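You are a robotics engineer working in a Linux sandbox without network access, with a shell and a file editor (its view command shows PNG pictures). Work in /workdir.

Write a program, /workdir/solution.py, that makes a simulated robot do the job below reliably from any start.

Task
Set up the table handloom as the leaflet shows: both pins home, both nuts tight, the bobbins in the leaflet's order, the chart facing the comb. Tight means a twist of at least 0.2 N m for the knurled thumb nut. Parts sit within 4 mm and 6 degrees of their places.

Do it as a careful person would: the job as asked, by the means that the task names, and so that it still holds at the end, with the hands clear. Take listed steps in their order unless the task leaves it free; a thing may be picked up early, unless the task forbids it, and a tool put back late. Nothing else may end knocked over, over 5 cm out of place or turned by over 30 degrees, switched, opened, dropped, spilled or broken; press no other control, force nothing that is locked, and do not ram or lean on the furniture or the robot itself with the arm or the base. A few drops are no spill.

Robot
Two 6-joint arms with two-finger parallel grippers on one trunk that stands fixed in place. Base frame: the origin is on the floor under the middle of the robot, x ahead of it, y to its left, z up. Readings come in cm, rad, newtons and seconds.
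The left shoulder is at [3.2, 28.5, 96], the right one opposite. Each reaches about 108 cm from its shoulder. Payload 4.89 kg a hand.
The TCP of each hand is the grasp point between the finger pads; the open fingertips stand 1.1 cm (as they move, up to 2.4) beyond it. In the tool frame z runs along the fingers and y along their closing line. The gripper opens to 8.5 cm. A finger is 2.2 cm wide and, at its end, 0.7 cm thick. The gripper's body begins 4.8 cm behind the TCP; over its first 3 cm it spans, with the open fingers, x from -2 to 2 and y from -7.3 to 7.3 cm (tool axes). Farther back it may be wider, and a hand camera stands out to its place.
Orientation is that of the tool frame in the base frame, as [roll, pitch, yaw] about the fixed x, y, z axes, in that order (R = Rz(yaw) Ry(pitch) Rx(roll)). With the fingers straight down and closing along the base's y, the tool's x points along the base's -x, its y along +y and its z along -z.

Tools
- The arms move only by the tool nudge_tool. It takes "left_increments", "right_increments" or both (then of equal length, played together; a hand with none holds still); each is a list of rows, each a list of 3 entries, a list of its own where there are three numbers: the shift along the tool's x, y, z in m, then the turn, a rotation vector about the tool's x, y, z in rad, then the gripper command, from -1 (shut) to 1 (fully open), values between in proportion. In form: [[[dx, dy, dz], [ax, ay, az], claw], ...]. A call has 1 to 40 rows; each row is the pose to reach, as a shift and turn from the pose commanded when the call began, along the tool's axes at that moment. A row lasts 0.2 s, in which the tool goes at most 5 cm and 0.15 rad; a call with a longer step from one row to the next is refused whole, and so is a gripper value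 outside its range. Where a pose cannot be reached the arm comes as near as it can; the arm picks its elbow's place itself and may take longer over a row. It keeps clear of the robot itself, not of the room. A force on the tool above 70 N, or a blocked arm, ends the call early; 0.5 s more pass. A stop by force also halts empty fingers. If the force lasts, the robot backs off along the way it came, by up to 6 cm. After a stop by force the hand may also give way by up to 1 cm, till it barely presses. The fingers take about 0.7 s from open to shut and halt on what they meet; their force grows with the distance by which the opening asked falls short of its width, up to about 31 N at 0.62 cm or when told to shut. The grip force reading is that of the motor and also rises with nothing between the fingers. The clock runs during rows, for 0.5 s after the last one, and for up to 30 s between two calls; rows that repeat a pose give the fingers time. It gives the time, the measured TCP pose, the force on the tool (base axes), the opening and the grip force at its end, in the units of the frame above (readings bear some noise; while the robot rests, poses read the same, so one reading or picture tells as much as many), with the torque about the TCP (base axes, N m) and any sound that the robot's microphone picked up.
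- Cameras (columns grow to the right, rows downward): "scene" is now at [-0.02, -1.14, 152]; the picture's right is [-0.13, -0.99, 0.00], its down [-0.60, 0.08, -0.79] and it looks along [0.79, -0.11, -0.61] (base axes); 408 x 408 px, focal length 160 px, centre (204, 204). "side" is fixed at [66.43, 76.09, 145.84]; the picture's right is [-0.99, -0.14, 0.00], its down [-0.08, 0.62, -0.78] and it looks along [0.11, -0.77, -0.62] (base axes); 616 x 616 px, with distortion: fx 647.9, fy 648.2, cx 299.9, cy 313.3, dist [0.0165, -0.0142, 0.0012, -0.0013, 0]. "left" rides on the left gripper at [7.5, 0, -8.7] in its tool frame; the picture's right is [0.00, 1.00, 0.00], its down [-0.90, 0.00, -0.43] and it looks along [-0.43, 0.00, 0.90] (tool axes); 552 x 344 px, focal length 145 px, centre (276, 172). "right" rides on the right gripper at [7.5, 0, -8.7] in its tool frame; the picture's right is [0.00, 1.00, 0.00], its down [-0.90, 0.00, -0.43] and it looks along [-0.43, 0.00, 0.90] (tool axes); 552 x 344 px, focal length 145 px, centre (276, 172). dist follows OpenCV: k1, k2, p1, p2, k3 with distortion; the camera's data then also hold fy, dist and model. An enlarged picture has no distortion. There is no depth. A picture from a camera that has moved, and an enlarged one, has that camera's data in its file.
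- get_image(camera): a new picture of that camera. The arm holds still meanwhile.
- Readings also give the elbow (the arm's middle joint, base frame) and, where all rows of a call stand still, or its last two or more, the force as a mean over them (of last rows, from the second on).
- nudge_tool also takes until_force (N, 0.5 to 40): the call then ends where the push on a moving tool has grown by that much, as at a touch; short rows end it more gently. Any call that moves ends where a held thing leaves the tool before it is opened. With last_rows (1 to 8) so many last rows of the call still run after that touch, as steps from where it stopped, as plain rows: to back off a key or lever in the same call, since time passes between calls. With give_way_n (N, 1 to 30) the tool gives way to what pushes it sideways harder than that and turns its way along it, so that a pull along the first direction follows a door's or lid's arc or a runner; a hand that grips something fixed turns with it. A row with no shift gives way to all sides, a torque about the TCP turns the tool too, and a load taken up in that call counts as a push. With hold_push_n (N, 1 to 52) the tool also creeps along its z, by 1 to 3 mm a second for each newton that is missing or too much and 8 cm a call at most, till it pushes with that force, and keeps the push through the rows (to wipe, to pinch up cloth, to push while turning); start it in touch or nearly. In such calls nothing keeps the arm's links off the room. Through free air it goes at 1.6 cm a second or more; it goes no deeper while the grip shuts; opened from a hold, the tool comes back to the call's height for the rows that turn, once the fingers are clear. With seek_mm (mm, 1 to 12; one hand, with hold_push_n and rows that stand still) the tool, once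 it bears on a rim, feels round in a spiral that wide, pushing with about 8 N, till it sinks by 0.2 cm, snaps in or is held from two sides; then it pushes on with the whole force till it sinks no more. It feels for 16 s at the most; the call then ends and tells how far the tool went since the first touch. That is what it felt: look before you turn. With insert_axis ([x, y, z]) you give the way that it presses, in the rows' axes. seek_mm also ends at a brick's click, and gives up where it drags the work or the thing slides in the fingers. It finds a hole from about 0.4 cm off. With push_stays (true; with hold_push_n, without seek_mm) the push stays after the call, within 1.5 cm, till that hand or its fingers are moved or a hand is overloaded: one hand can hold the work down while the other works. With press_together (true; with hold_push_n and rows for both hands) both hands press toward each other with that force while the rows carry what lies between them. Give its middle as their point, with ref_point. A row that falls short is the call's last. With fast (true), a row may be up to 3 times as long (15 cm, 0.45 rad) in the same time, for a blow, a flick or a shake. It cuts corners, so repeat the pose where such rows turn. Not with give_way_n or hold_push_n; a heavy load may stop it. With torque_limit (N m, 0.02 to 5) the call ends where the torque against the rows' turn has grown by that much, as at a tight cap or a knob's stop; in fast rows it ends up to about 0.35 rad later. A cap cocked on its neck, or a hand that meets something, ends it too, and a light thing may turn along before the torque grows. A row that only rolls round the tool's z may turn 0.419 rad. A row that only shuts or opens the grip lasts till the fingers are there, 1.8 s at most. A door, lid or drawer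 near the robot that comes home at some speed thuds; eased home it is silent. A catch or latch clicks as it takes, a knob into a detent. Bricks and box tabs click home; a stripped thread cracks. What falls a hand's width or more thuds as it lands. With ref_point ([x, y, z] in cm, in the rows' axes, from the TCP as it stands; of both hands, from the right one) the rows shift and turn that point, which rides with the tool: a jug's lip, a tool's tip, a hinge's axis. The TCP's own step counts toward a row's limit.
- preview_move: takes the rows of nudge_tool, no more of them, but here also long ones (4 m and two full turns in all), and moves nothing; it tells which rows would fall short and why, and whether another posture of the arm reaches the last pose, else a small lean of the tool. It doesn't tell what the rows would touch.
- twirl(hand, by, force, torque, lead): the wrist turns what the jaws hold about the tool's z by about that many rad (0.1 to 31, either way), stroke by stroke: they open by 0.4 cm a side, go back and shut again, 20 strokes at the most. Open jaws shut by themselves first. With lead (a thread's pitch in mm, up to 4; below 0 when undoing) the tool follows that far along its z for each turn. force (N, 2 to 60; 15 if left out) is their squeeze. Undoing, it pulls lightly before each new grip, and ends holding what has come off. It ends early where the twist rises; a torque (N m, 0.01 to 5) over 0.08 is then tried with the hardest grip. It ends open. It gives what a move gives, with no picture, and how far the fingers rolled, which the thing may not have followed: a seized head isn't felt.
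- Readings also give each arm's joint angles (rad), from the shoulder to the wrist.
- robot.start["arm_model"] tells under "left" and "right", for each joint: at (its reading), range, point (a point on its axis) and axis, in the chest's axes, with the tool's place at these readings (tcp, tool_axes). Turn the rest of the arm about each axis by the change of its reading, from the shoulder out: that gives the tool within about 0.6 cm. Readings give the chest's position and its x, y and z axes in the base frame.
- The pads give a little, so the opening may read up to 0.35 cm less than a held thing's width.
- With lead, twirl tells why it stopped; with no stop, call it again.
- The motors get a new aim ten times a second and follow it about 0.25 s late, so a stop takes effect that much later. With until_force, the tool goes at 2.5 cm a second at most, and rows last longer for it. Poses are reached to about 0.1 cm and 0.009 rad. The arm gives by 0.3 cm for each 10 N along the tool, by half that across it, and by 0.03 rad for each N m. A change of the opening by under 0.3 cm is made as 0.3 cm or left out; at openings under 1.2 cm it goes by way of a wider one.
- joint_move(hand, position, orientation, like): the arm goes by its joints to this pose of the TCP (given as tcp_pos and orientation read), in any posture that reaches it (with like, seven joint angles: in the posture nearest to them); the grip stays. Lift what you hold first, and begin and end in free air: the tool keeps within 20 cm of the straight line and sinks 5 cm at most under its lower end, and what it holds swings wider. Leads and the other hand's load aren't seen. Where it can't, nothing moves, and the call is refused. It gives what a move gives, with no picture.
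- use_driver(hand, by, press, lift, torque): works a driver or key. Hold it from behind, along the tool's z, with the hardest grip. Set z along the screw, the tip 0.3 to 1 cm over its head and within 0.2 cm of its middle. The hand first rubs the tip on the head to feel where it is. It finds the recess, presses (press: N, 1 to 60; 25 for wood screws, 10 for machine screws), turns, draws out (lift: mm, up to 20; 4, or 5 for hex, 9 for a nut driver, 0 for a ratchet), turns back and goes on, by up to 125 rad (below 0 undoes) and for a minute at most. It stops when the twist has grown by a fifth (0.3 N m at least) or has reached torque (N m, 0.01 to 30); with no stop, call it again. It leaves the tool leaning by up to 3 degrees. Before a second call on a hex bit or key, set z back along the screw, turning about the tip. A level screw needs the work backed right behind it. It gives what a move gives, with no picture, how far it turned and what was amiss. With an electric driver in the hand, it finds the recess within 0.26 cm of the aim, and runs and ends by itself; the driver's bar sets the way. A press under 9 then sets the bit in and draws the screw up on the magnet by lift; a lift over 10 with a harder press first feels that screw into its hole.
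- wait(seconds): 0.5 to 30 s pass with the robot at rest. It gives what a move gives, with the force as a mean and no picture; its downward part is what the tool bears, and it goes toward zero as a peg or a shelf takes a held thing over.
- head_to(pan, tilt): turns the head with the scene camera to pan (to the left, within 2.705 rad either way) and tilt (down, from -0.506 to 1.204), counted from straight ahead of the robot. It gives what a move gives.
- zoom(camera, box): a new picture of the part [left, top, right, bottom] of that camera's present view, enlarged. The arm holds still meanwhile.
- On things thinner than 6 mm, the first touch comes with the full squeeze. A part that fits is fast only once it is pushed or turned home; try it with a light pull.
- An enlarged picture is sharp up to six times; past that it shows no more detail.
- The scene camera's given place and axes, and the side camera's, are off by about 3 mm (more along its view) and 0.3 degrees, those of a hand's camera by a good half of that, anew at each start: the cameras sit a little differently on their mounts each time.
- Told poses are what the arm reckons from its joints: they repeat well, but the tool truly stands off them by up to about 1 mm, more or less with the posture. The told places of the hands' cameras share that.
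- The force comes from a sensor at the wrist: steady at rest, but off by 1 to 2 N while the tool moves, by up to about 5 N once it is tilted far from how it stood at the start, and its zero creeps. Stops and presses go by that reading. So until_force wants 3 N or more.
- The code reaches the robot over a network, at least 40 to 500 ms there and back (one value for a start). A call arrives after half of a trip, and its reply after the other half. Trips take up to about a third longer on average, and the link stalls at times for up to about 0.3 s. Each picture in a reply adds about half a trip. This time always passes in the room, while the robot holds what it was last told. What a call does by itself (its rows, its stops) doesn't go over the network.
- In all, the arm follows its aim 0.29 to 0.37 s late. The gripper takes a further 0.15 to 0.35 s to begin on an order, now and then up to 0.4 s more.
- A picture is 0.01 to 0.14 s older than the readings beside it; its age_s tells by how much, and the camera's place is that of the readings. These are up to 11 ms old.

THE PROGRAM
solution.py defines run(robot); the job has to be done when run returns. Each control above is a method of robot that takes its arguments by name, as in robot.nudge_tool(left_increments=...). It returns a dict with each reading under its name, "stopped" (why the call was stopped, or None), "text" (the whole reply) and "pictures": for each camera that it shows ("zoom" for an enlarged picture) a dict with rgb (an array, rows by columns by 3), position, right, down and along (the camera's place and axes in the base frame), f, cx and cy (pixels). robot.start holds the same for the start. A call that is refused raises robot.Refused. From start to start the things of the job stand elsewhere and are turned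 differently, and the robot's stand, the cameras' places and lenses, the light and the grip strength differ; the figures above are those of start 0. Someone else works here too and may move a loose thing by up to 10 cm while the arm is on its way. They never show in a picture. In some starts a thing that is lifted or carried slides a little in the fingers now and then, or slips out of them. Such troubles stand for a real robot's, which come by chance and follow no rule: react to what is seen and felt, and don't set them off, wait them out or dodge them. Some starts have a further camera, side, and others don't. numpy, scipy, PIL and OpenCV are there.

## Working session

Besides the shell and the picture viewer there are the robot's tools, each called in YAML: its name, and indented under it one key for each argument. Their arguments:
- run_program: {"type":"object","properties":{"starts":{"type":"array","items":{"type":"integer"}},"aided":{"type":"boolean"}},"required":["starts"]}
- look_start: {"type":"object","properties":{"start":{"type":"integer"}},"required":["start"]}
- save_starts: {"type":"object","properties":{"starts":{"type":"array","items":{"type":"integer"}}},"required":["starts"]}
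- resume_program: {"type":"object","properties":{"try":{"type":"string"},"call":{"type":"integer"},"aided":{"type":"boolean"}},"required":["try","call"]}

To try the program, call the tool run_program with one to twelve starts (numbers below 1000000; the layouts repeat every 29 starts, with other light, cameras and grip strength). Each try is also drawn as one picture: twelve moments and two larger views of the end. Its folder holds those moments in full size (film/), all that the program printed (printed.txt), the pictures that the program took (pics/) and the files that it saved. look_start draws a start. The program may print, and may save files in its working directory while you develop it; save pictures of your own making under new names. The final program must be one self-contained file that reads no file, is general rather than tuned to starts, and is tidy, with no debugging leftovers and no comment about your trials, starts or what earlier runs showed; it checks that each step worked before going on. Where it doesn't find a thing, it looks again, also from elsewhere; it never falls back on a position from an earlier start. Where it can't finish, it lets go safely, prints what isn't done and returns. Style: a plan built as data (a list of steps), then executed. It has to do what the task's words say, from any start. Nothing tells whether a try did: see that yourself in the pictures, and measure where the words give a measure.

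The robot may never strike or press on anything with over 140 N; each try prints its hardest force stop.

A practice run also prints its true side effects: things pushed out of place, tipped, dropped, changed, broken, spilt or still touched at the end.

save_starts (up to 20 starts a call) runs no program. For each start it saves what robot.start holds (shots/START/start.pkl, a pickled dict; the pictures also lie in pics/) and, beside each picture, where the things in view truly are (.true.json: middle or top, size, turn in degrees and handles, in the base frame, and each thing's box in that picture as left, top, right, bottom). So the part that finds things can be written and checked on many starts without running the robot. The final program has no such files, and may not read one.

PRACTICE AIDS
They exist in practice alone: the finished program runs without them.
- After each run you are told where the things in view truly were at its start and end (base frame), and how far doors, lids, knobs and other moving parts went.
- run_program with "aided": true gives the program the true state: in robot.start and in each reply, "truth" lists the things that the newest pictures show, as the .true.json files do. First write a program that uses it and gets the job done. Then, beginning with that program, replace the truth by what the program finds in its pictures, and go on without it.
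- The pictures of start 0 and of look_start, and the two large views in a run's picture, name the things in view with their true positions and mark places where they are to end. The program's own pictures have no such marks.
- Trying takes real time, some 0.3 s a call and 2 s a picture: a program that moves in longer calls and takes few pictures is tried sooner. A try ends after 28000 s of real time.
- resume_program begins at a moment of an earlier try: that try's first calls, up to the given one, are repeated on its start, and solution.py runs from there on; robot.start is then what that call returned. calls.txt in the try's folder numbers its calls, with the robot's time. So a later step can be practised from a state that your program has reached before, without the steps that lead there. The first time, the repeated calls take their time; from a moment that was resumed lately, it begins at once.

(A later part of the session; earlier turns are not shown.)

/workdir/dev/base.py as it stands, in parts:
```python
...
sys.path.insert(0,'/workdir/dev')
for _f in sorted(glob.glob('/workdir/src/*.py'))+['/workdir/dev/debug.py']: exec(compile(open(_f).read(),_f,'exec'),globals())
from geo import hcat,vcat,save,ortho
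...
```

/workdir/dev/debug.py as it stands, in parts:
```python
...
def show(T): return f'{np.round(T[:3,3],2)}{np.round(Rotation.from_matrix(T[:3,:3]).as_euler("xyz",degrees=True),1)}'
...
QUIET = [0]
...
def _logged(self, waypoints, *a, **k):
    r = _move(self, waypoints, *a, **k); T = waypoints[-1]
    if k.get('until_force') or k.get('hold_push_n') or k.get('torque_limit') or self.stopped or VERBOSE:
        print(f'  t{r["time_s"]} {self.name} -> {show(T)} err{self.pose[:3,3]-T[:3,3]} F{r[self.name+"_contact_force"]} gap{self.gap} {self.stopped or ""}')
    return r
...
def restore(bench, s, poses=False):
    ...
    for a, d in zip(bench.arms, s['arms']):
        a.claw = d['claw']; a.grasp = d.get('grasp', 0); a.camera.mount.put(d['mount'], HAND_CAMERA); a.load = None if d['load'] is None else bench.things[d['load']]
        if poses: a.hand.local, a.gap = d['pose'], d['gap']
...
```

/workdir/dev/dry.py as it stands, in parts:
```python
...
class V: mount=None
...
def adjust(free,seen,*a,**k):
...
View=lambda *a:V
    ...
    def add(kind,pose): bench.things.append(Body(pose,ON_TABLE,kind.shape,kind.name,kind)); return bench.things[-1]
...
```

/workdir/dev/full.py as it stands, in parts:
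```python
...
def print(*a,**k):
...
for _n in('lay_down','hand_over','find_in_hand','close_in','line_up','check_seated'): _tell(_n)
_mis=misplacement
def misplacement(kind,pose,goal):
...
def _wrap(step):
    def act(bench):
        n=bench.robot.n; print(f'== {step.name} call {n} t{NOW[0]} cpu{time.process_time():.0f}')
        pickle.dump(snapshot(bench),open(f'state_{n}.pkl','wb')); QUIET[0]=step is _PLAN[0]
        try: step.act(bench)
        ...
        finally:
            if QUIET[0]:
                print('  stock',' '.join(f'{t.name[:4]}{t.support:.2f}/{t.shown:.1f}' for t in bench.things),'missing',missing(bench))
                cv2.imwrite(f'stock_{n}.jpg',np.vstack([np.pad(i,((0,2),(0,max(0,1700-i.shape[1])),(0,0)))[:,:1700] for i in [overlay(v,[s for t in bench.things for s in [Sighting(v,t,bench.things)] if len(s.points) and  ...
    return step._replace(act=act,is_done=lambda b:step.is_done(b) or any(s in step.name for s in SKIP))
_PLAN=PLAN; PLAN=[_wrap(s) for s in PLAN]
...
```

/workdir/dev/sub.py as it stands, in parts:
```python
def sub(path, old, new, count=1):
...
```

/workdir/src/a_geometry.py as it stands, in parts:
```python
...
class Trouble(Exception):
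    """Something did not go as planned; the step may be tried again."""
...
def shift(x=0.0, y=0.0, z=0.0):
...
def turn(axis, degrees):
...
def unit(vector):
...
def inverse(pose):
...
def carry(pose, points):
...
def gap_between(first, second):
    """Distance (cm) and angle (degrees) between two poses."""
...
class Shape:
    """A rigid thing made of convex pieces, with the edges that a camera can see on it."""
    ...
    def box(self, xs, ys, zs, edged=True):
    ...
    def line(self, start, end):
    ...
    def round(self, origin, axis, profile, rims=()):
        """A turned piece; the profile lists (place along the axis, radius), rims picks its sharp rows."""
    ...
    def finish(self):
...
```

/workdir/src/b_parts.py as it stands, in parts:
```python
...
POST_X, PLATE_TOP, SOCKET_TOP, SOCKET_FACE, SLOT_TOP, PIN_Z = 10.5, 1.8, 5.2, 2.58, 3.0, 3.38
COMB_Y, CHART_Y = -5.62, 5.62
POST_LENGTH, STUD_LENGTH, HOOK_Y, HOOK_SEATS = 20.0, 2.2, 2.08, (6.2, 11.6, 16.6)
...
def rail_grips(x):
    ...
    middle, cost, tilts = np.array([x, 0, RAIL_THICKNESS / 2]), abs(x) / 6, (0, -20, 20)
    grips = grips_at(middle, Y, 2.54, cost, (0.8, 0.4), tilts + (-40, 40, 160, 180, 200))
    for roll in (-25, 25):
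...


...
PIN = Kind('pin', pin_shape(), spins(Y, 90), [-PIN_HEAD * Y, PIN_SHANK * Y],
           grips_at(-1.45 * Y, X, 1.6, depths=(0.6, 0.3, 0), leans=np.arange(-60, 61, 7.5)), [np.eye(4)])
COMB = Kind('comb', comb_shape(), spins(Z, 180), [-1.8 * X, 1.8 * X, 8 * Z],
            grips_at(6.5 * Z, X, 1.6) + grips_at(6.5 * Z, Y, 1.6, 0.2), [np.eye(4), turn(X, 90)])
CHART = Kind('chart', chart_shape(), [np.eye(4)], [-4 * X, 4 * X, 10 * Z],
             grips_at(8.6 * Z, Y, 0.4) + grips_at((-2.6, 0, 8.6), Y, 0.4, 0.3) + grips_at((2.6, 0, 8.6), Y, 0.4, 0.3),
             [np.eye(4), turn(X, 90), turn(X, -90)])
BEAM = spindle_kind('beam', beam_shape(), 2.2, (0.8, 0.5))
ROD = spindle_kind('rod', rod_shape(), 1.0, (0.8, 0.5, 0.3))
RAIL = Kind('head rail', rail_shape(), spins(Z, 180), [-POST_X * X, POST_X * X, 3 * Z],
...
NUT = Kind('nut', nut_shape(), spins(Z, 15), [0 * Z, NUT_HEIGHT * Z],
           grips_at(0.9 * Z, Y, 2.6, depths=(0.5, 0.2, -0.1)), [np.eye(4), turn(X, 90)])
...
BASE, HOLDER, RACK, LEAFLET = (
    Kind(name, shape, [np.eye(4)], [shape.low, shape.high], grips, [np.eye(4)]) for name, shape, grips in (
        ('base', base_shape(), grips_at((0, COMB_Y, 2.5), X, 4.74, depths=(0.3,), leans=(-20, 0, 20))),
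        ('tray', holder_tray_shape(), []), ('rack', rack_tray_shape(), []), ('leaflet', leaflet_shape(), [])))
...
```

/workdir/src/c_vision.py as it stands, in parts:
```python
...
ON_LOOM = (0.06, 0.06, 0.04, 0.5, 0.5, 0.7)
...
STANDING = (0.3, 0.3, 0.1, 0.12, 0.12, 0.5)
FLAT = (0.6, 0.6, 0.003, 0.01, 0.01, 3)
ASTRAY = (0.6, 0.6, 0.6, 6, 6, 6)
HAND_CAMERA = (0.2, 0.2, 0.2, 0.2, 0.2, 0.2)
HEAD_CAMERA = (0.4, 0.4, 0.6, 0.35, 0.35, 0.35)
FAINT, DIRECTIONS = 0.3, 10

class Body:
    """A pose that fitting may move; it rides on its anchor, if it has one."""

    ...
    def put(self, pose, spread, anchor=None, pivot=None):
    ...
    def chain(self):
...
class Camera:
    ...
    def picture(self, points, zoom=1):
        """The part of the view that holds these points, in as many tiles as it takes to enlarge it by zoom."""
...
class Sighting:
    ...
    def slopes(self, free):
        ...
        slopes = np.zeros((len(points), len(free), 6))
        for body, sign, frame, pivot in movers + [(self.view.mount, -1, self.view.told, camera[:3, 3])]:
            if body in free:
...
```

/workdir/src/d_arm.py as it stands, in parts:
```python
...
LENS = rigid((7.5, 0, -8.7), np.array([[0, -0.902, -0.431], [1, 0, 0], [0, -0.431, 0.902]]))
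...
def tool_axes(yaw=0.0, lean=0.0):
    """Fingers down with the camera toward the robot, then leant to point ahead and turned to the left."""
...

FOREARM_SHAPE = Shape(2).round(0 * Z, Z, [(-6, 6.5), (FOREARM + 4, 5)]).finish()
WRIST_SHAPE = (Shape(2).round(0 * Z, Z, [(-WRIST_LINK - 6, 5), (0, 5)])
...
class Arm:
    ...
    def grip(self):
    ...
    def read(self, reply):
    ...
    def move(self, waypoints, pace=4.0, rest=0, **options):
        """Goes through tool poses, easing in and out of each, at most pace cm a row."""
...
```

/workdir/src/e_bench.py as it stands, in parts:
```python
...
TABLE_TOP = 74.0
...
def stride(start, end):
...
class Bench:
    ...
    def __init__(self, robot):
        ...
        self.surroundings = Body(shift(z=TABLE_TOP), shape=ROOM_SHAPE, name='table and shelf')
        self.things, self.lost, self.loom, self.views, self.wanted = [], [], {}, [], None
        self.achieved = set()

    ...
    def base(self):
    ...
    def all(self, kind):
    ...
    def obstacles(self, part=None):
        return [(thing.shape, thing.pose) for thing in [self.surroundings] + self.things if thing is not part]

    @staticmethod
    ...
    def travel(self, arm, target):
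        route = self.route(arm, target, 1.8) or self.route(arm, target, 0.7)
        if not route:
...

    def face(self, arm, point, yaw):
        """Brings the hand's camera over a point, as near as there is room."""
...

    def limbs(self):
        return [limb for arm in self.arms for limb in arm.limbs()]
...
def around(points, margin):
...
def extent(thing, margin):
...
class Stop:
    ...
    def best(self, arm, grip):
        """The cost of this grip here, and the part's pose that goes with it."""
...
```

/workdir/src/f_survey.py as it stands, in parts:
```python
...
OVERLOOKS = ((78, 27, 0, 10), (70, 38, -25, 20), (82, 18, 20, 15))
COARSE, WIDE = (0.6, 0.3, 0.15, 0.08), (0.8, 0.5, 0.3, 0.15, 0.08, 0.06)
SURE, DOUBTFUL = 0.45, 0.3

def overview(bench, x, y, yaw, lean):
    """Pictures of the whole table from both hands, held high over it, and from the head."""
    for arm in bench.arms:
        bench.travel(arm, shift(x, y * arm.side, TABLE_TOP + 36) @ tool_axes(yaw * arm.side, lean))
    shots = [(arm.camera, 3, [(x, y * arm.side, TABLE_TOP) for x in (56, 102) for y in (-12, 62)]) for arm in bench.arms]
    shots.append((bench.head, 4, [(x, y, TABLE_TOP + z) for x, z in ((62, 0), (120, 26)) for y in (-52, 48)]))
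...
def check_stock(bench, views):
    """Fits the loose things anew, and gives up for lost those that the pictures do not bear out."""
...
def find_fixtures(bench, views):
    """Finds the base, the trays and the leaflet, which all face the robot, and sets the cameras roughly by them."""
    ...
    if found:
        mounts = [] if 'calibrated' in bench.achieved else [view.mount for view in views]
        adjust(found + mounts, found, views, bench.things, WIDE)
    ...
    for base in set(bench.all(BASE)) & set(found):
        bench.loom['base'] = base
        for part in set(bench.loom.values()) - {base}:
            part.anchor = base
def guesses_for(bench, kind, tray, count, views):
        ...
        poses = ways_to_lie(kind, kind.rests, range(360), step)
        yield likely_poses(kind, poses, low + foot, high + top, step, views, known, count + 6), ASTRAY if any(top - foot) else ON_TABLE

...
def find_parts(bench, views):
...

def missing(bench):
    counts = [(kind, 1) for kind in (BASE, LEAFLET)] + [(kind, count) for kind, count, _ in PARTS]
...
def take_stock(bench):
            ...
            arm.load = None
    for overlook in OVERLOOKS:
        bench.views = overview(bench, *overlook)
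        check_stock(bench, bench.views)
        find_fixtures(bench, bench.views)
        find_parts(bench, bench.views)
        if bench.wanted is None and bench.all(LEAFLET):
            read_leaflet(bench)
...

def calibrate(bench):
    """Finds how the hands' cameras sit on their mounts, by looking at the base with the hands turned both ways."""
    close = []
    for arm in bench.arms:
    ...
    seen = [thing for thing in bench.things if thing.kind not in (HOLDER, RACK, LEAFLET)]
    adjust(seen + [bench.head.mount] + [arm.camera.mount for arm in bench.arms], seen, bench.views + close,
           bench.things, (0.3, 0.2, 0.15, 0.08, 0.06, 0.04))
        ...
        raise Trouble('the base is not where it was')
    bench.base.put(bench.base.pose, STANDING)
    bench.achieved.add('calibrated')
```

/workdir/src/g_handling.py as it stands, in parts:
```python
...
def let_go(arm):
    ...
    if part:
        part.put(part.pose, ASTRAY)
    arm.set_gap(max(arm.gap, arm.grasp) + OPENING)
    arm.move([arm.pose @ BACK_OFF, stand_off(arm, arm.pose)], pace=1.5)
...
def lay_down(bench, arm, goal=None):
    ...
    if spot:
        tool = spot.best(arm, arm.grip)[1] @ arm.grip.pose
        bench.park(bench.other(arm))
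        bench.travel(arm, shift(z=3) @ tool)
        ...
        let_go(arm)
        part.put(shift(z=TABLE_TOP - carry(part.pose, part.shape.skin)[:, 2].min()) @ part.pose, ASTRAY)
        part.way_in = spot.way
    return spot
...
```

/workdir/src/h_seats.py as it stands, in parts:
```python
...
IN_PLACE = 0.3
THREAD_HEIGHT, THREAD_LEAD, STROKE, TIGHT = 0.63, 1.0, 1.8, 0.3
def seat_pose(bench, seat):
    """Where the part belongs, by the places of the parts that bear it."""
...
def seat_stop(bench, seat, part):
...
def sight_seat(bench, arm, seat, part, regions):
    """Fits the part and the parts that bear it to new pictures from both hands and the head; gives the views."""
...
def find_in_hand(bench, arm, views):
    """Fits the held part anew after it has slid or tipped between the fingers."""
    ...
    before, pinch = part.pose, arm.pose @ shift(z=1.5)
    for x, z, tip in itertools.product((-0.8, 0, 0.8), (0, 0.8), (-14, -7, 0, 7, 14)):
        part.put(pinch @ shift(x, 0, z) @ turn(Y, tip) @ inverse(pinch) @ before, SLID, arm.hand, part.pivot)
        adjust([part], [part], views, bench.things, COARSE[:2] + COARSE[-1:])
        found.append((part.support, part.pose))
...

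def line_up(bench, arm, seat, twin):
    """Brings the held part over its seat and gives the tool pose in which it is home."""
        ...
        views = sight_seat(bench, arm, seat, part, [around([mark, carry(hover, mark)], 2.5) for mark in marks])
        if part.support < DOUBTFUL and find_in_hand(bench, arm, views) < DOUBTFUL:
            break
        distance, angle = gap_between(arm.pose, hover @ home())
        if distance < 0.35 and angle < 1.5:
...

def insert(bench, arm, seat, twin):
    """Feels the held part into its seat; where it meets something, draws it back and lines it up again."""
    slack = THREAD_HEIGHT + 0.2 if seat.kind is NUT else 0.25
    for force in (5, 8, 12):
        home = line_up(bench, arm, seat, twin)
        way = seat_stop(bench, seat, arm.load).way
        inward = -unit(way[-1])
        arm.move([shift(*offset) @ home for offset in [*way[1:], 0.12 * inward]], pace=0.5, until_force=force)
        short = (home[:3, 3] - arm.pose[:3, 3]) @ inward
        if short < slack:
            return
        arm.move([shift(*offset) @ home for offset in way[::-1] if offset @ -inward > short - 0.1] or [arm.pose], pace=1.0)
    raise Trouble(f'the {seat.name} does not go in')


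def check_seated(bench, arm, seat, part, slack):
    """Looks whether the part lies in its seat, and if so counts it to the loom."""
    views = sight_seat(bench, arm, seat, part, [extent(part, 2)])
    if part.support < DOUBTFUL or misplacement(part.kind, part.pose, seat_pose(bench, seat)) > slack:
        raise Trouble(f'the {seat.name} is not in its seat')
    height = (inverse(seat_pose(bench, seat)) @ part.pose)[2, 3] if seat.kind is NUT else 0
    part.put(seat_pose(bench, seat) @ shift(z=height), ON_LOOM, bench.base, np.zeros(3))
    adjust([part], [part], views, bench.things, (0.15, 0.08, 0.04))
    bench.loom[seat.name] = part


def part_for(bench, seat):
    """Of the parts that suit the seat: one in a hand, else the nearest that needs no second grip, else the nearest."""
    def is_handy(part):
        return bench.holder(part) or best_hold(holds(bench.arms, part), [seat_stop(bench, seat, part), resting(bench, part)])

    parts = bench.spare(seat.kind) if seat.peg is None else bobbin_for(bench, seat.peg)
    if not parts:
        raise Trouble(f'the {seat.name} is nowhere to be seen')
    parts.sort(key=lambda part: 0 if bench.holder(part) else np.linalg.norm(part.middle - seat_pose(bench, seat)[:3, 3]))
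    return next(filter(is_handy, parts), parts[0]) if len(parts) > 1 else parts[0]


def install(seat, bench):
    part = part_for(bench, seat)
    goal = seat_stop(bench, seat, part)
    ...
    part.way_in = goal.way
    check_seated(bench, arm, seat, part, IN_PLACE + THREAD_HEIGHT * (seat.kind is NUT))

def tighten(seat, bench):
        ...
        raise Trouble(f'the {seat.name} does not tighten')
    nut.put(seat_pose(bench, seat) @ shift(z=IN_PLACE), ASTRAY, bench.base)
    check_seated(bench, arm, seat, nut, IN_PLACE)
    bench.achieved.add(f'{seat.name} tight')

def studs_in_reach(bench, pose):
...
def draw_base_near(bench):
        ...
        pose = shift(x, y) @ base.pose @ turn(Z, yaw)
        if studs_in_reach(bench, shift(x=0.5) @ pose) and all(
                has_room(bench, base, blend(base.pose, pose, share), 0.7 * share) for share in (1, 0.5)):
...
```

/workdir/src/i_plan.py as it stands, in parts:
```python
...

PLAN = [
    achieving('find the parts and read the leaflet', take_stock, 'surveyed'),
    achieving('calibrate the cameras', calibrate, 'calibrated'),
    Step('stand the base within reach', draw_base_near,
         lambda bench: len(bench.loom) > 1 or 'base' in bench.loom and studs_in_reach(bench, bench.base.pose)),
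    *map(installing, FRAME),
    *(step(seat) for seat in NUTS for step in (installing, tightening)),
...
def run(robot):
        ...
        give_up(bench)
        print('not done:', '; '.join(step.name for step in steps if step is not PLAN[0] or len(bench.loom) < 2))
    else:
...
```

```bash
cd /workdir; python3 - <<'EOF'
exec(open('dev/sub.py').read())
sub('src/b_parts.py','COMB_Y, CHART_Y = -5.62, 5.62','COMB_Y, CHART_Y = -5.69, 5.69')
sub('src/b_parts.py',"2.2, (0.8, 0.5))","2.2, (1.3, 0.8, 0.5))")
sub('src/b_parts.py',"1.0, (0.8, 0.5, 0.3))","1.0, (1.1, 0.75, 0.5, 0.3))")
sub('src/b_parts.py',"cost, (0.8, 0.4), tilts","cost, (1.2, 0.8, 0.4), tilts")
sub('src/b_parts.py',"depths=(0.3,), leans=(-20, 0, 20)","depths=(0.3, -0.1), leans=range(-60, 61, 20)")
sub('src/c_vision.py','''ASTRAY = (0.6, 0.6, 0.6, 6, 6, 6)
HAND_CAMERA = (0.2, 0.2, 0.2, 0.2, 0.2, 0.2)
''','''ASTRAY = (0.6, 0.6, 0.6, 4, 4, 4)
LEVEL = (0.6, 0.6, 0.6, 0.3, 0.3, 4)
HAND_CAMERA = (0.2, 0.2, 0.2, 0.2, 0.2, 0.2)
CALIBRATED = (0.001, 0.001, 0.001, 0.15, 0.15, 0.1)
''')
sub('src/c_vision.py','''class Body:''','''def astray(kind):
    """The spread for a thing that may lie anyhow; a small one shows its tilt too poorly, and is taken as level."""
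    return LEVEL if kind.shape.reach < 3 else ASTRAY


class Body:''')
sub('src/c_vision.py',"self.view.told, camera[:3, 3])]","self.view.told, carry(camera, self.view.mount.pivot))]")
sub('src/d_arm.py','''FOREARM_SHAPE = ''','''def pads_shape():
    """The edges of the wide open finger pads that the hand's own camera sees."""
    shape = Shape(0.1).box((-1.9, 1.9), (-3.9, 3.9), (-10, -4.8), False)
    for inner, outer in ((4.27, 4.87), (-4.27, -4.87)):
        shape.line((-1.1, inner, -1.4), (-1.1, inner, 0.95))
        shape.line((-0.95, inner, 1.1), (0.95, inner, 1.1))
        shape.line((1.1, 1.02 * inner, 1.2), (1.1, 0.98 * outer, 1.2))
        shape.line((1.1, outer, 0.6), (1.1, outer, 1.1))
    return shape.finish()


FOREARM_SHAPE = ''')
s=open('src/e_bench.py').read(); a=s.index('    def face('); b=s.index('    def limbs(self):'); open('src/e_bench.py','w').write(s[:a]+s[b:])
sub('src/f_survey.py','''def overview(bench, x, y, yaw, lean):
    """Pictures of the whole table from both hands, held high over it, and from the head."""
    for arm in bench.arms:
        bench.travel(arm, shift(x, y * arm.side, TABLE_TOP + 36) @ tool_axes(yaw * arm.side, lean))
''','''def overlook(arm, number):
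    x, y, yaw, lean = OVERLOOKS[number]
    return shift(x, y * arm.side, TABLE_TOP + 36) @ tool_axes(yaw * arm.side, lean)


def calibrate(bench):
    """Finds how each hand's camera sits on its mount by where it sees the open fingers, against two backgrounds."""
    for arm in bench.arms:
        pads, mount, views = Body(np.eye(4), shape=pads_shape()), arm.camera.mount, []
        for tool in (arm.pose, overlook(arm, 0)):
            bench.travel(arm, tool)
            views.append(View(arm.camera.picture(around(carry(arm.pose, pads.shape.edges[:, :3]), 0.7)), mount, []))
            views[-1].told = inverse(arm.pose) @ views[-1].told
        adjust([mount], [pads], views, [], (0.3, 0.2, 0.15, 0.08, 0.06, 0.04))
        if pads.support > DOUBTFUL:
            mount.put(mount.pose, CALIBRATED, pivot=carry(inverse(LENS), Z))
        else:
            mount.put(np.eye(4), HAND_CAMERA)
    bench.achieved.add('calibrated')


def overview(bench, number):
    """Pictures of the whole table from both hands, held high over it, and from the head."""
    for arm in bench.arms:
        bench.travel(arm, overlook(arm, number))
''')
sub('src/f_survey.py',"[] if 'calibrated' in bench.achieved else","[] if 'aligned' in bench.achieved else")
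sub('src/f_survey.py',"ASTRAY if any(top - foot)","astray(kind) if any(top - foot)")
sub('src/f_survey.py','''    for overlook in OVERLOOKS:
        bench.views = overview(bench, *overlook)
        check_stock(bench, bench.views)
        find_fixtures(bench, bench.views)
        find_parts(bench, bench.views)
''','''    for number in range(len(OVERLOOKS)):
        views = overview(bench, number)
        check_stock(bench, views)
        find_fixtures(bench, views)
        find_parts(bench, views)
        if 'aligned' not in bench.achieved and bench.all(BASE):
            align_cameras(bench, views)
''')
s=open('src/f_survey.py').read(); a=s.rindex('\n\ndef calibrate(bench):'); open('src/f_survey.py','w').write(s[:a])
sub('src/f_survey.py','''def missing(bench):''','''def align_cameras(bench, views):
    """Turns the three cameras on their mounts till they agree on all that was found."""
    seen = [thing for thing in bench.things if thing.kind not in (HOLDER, RACK, LEAFLET)]
    bench.base.put(bench.base.pose, STANDING)
    adjust(seen + [view.mount for view in views], seen, views, bench.things, (0.3, 0.2, 0.15, 0.08, 0.06, 0.04))
    bench.achieved.add('aligned')


def missing(bench):''')
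sub('src/f_survey.py','''        bench.loom['base'] = base
''','''        base.put(base.pose, STANDING)
        bench.loom['base'] = base
''')
sub('src/f_survey.py','''    bench.base.put(bench.base.pose, STANDING)
    adjust(seen''','''    adjust(seen''')
sub('src/e_bench.py',"self.things, self.lost, self.loom, self.views, self.wanted = [], [], {}, [], None\n        self.achieved = set()","self.things, self.lost, self.loom, self.wanted, self.achieved = [], [], {}, None, set()")
sub('src/e_bench.py','''        route = self.route(arm, target, 1.8) or''','''        if stride(arm.pose, target) < 0.2:
            return
        route = self.route(arm, target, 1.8) or''')
sub('src/g_handling.py',"        part.put(part.pose, ASTRAY)\n    arm.set_gap","        part.put(part.pose, astray(part.kind))\n    arm.set_gap")
sub('src/g_handling.py',"if thing is not part]\n    return ((np","if part not in thing.chain()]\n    return ((np")
sub('src/g_handling.py',"        part.put(shift(z=TABLE_TOP - carry(part.pose, part.shape.skin)[:, 2].min()) @ part.pose, ASTRAY)\n","        part.put(pose, astray(part.kind))\n")
sub('src/g_handling.py',"        tool = spot.best(arm, arm.grip)[1] @ arm.grip.pose\n","        pose = spot.best(arm, arm.grip)[1]\n        tool = pose @ arm.grip.pose\n")
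sub('src/h_seats.py',"for x, z, tip in itertools.product((-0.8, 0, 0.8), (0, 0.8), (-14, -7, 0, 7, 14)):","for x, z, tip in itertools.product((-0.8, 0, 0.8), (0, 0.7, 1.4), (-12, -6, 0, 6, 12) if part.shape.reach > 3 else [0]):")
sub('src/h_seats.py',"COARSE[:2] + COARSE[-1:])","(0.4, 0.2, 0.08, 0.04))")
sub('src/h_seats.py',"def line_up(bench, arm, seat, twin):","def line_up(bench, arm, seat, twin, doubt):")
sub('src/h_seats.py',"        if part.support < DOUBTFUL and find_in_hand(bench, arm, views) < DOUBTFUL:\n            break\n","        if (doubt or part.support < 0.55) and find_in_hand(bench, arm, views) < DOUBTFUL:\n            break\n        doubt = False\n")
s=open('src/h_seats.py').read(); a=s.index('def insert('); b=s.index('def part_for(')
s=s[:a]+'''def insert(bench, arm, seat, twin):
    """Feels the held part into its seat and eases off; where it meets something, draws it back and lines it up again."""
    slack, beyond = (THREAD_HEIGHT + 0.2, 0) if seat.kind is NUT else (0.3, 0.3 if seat.kind is PIN else 0.12)
    for attempt, force in enumerate((5, 5, 8) if seat.kind is NUT else (9, 12, 15)):
        home = line_up(bench, arm, seat, twin, attempt > 0)
        way = seat_stop(bench, seat, arm.load).way
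        outward = unit(way[-1])
        arm.move([shift(*offset) @ home for offset in [*way[1:], -beyond * outward]], pace=0.5, until_force=force)
        short = (arm.pose[:3, 3] - home[:3, 3]) @ outward
        if short < slack:
            if seat.kind in (COMB, CHART):
                arm.move([shift(z=0.15) @ arm.pose])
            return
        arm.move([shift(*offset) @ home for offset in way[::-1] if offset @ outward > short - 0.1] or [arm.pose], pace=1.0)
    raise Trouble(f'the {seat.name} does not go in')


def offset_from_seat(bench, seat, part, views):
    """Fits a part that has been let go, from where it was left and from where it may have dropped or leant."""
    home, found = seat_pose(bench, seat), []
    leans = (-5, 5) if seat.kind in (COMB, CHART) else ()
    for pose in [part.pose, home] + [home @ turn(X, lean) for lean in leans]:
        part.put(pose, astray(part.kind))
        adjust([part], [part], views, bench.things, (0.15, 0.1, 0.06, 0.04))
        found.append((part.support, part.pose))
    part.support, pose = max(found, key=lambda pair: pair[0])
    part.put(pose, astray(part.kind))
    return carry(inverse(home), part.middle) - part.shape.middle


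def check_seated(bench, arm, seat, part, rise=0.0):
    """Looks whether the part lies in its seat, or at most by rise above it, and if so counts it to the loom."""
    views = sight_seat(bench, arm, seat, part, [extent(part, 2)])
    offset = offset_from_seat(bench, seat, part, views)
    height = np.clip(offset[2], 0, rise)
    if part.support < DOUBTFUL or np.linalg.norm(offset - height * Z) > IN_PLACE:
        bench.loom.pop(seat.name, None)
        raise Trouble(f'the {seat.name} is not in its seat')
    part.put(seat_pose(bench, seat) @ shift(z=height), ON_LOOM, bench.base, np.zeros(3))
    adjust([part], [part], views, bench.things, (0.15, 0.08, 0.04))
    bench.loom[seat.name] = part


'''+s[b:]
s=s.replace("        part.put(part.pose, ASTRAY)\n        arm.load = None","        part.put(part.pose, LEVEL)\n        arm.load = None").replace("IN_PLACE + THREAD_HEIGHT * (seat.kind is NUT))","THREAD_HEIGHT * (seat.kind is NUT))")
s=s.replace('''    nut.put(seat_pose(bench, seat) @ shift(z=IN_PLACE), ASTRAY, bench.base)
    check_seated(bench, arm, seat, nut, IN_PLACE)
''','''    check_seated(bench, arm, seat, nut, THREAD_HEIGHT)
    if (inverse(seat_pose(bench, seat)) @ nut.pose)[2, 3] > IN_PLACE:
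        raise Trouble(f'the {seat.name} sticks above the head rail')
''').replace("shift(x=0.5) @ pose","shift(x=1.0) @ pose")
open('src/h_seats.py','w').write(s)
sub('src/i_plan.py','''    achieving('find the parts and read the leaflet', take_stock, 'surveyed'),
    achieving('calibrate the cameras', calibrate, 'calibrated'),
    Step('stand the base within reach', draw_base_near,
         lambda bench: len(bench.loom) > 1 or 'base' in bench.loom and studs_in_reach(bench, bench.base.pose)),
''','''    achieving('calibrate the cameras', calibrate, 'calibrated'),
    achieving('find the parts and read the leaflet', take_stock, 'surveyed'),
    Step('stand the base within reach', draw_base_near, is_near_enough),
''')
sub('src/i_plan.py','''PLAN = [''','''def is_near_enough(bench):
    return 'base' in bench.loom and ('right nut tight' in bench.achieved or studs_in_reach(bench, bench.base.pose))


PLAN = [''')
sub('src/i_plan.py',"step is not PLAN[0]","step is not PLAN[1]")
sub('dev/full.py',"step is _PLAN[0]","step is _PLAN[1]")
sub('dev/full.py',"for v in bench.views]","for v in LASTV[0]]")
sub('dev/full.py',"_mis=misplacement","""LASTV=[0]; _ov=overview
def overview(*a): LASTV[0]=_ov(*a); return LASTV[0]
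def _quiet(name):
    f=globals()[name]
    def g(bench,*a):
        q=QUIET[0]; QUIET[0]=1; part=a[1] if name=='offset_from_seat' else a[0].load; p=part.pose.copy()
        try: r=f(bench,*a)
        finally: QUIET[0]=q
        print(f'  {name} {np.round(r,2)} support {part.support:.2f} moved {part.middle-carry(p,part.shape.middle)} {gap_between(p,part.pose)[1]:.1f}deg'); return r
    globals()[name]=g
_quiet('offset_from_seat'); _quiet('find_in_hand')
_mis=misplacement""")
sub('dev/full.py',"            if QUIET[0]:\n","            if step is _PLAN[0] or QUIET[0]: print('  mounts',*[show(a.camera.mount.pose) for a in bench.arms])\n            if QUIET[0]:\n")
sub('dev/debug.py',"a.camera.mount.put(d['mount'], HAND_CAMERA)","a.camera.mount.put(d['mount'], CALIBRATED, pivot=carry(inverse(LENS), Z))")
sub('dev/debug.py',"""    if k.get('until_force') or""","""    if 'slip' in r['text'] or 'left the' in r['text']: print('  TEXT', r['text'][-300:])
    if k.get('until_force') or""")
EOF
grep -n "def tighten" -A32 src/h_seats.py | head -5; python3 dev/dry.py 0 7 16 21 2>&1 | tail -8 | cut -c1-250
```

```text
144:def tighten(seat, bench):
145-    """Screws a nut down in short strokes that keep the fingers off the pegs, till it twice holds against the twist."""
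146-    nut = bench.loom[seat.name]
147-    stop = seat_stop(bench, seat, nut)
148-    if not (hold := best_hold(holds(bench.arms, nut), [stop])):
== 0   lay_down left True; robot 1050.5 cpu 31
== 7   lay_down right False;  hand_over right True; slow put the head rail in place 12; robot 1041.5 cpu 31
== 16   draw_base_near [-1.65 -5.13  0.  ][0. 0. 9.] False;TROUBLE put the right pin in place the right pin is not in its seat
 robot 125.0 cpu 3
== 21   draw_base_near [ 1.23 -6.46  0.  ][ 0.  0. 12.] False;TROUBLE put the left pin in place the left pin is not in its seat
 robot 103.1 cpu 2
```

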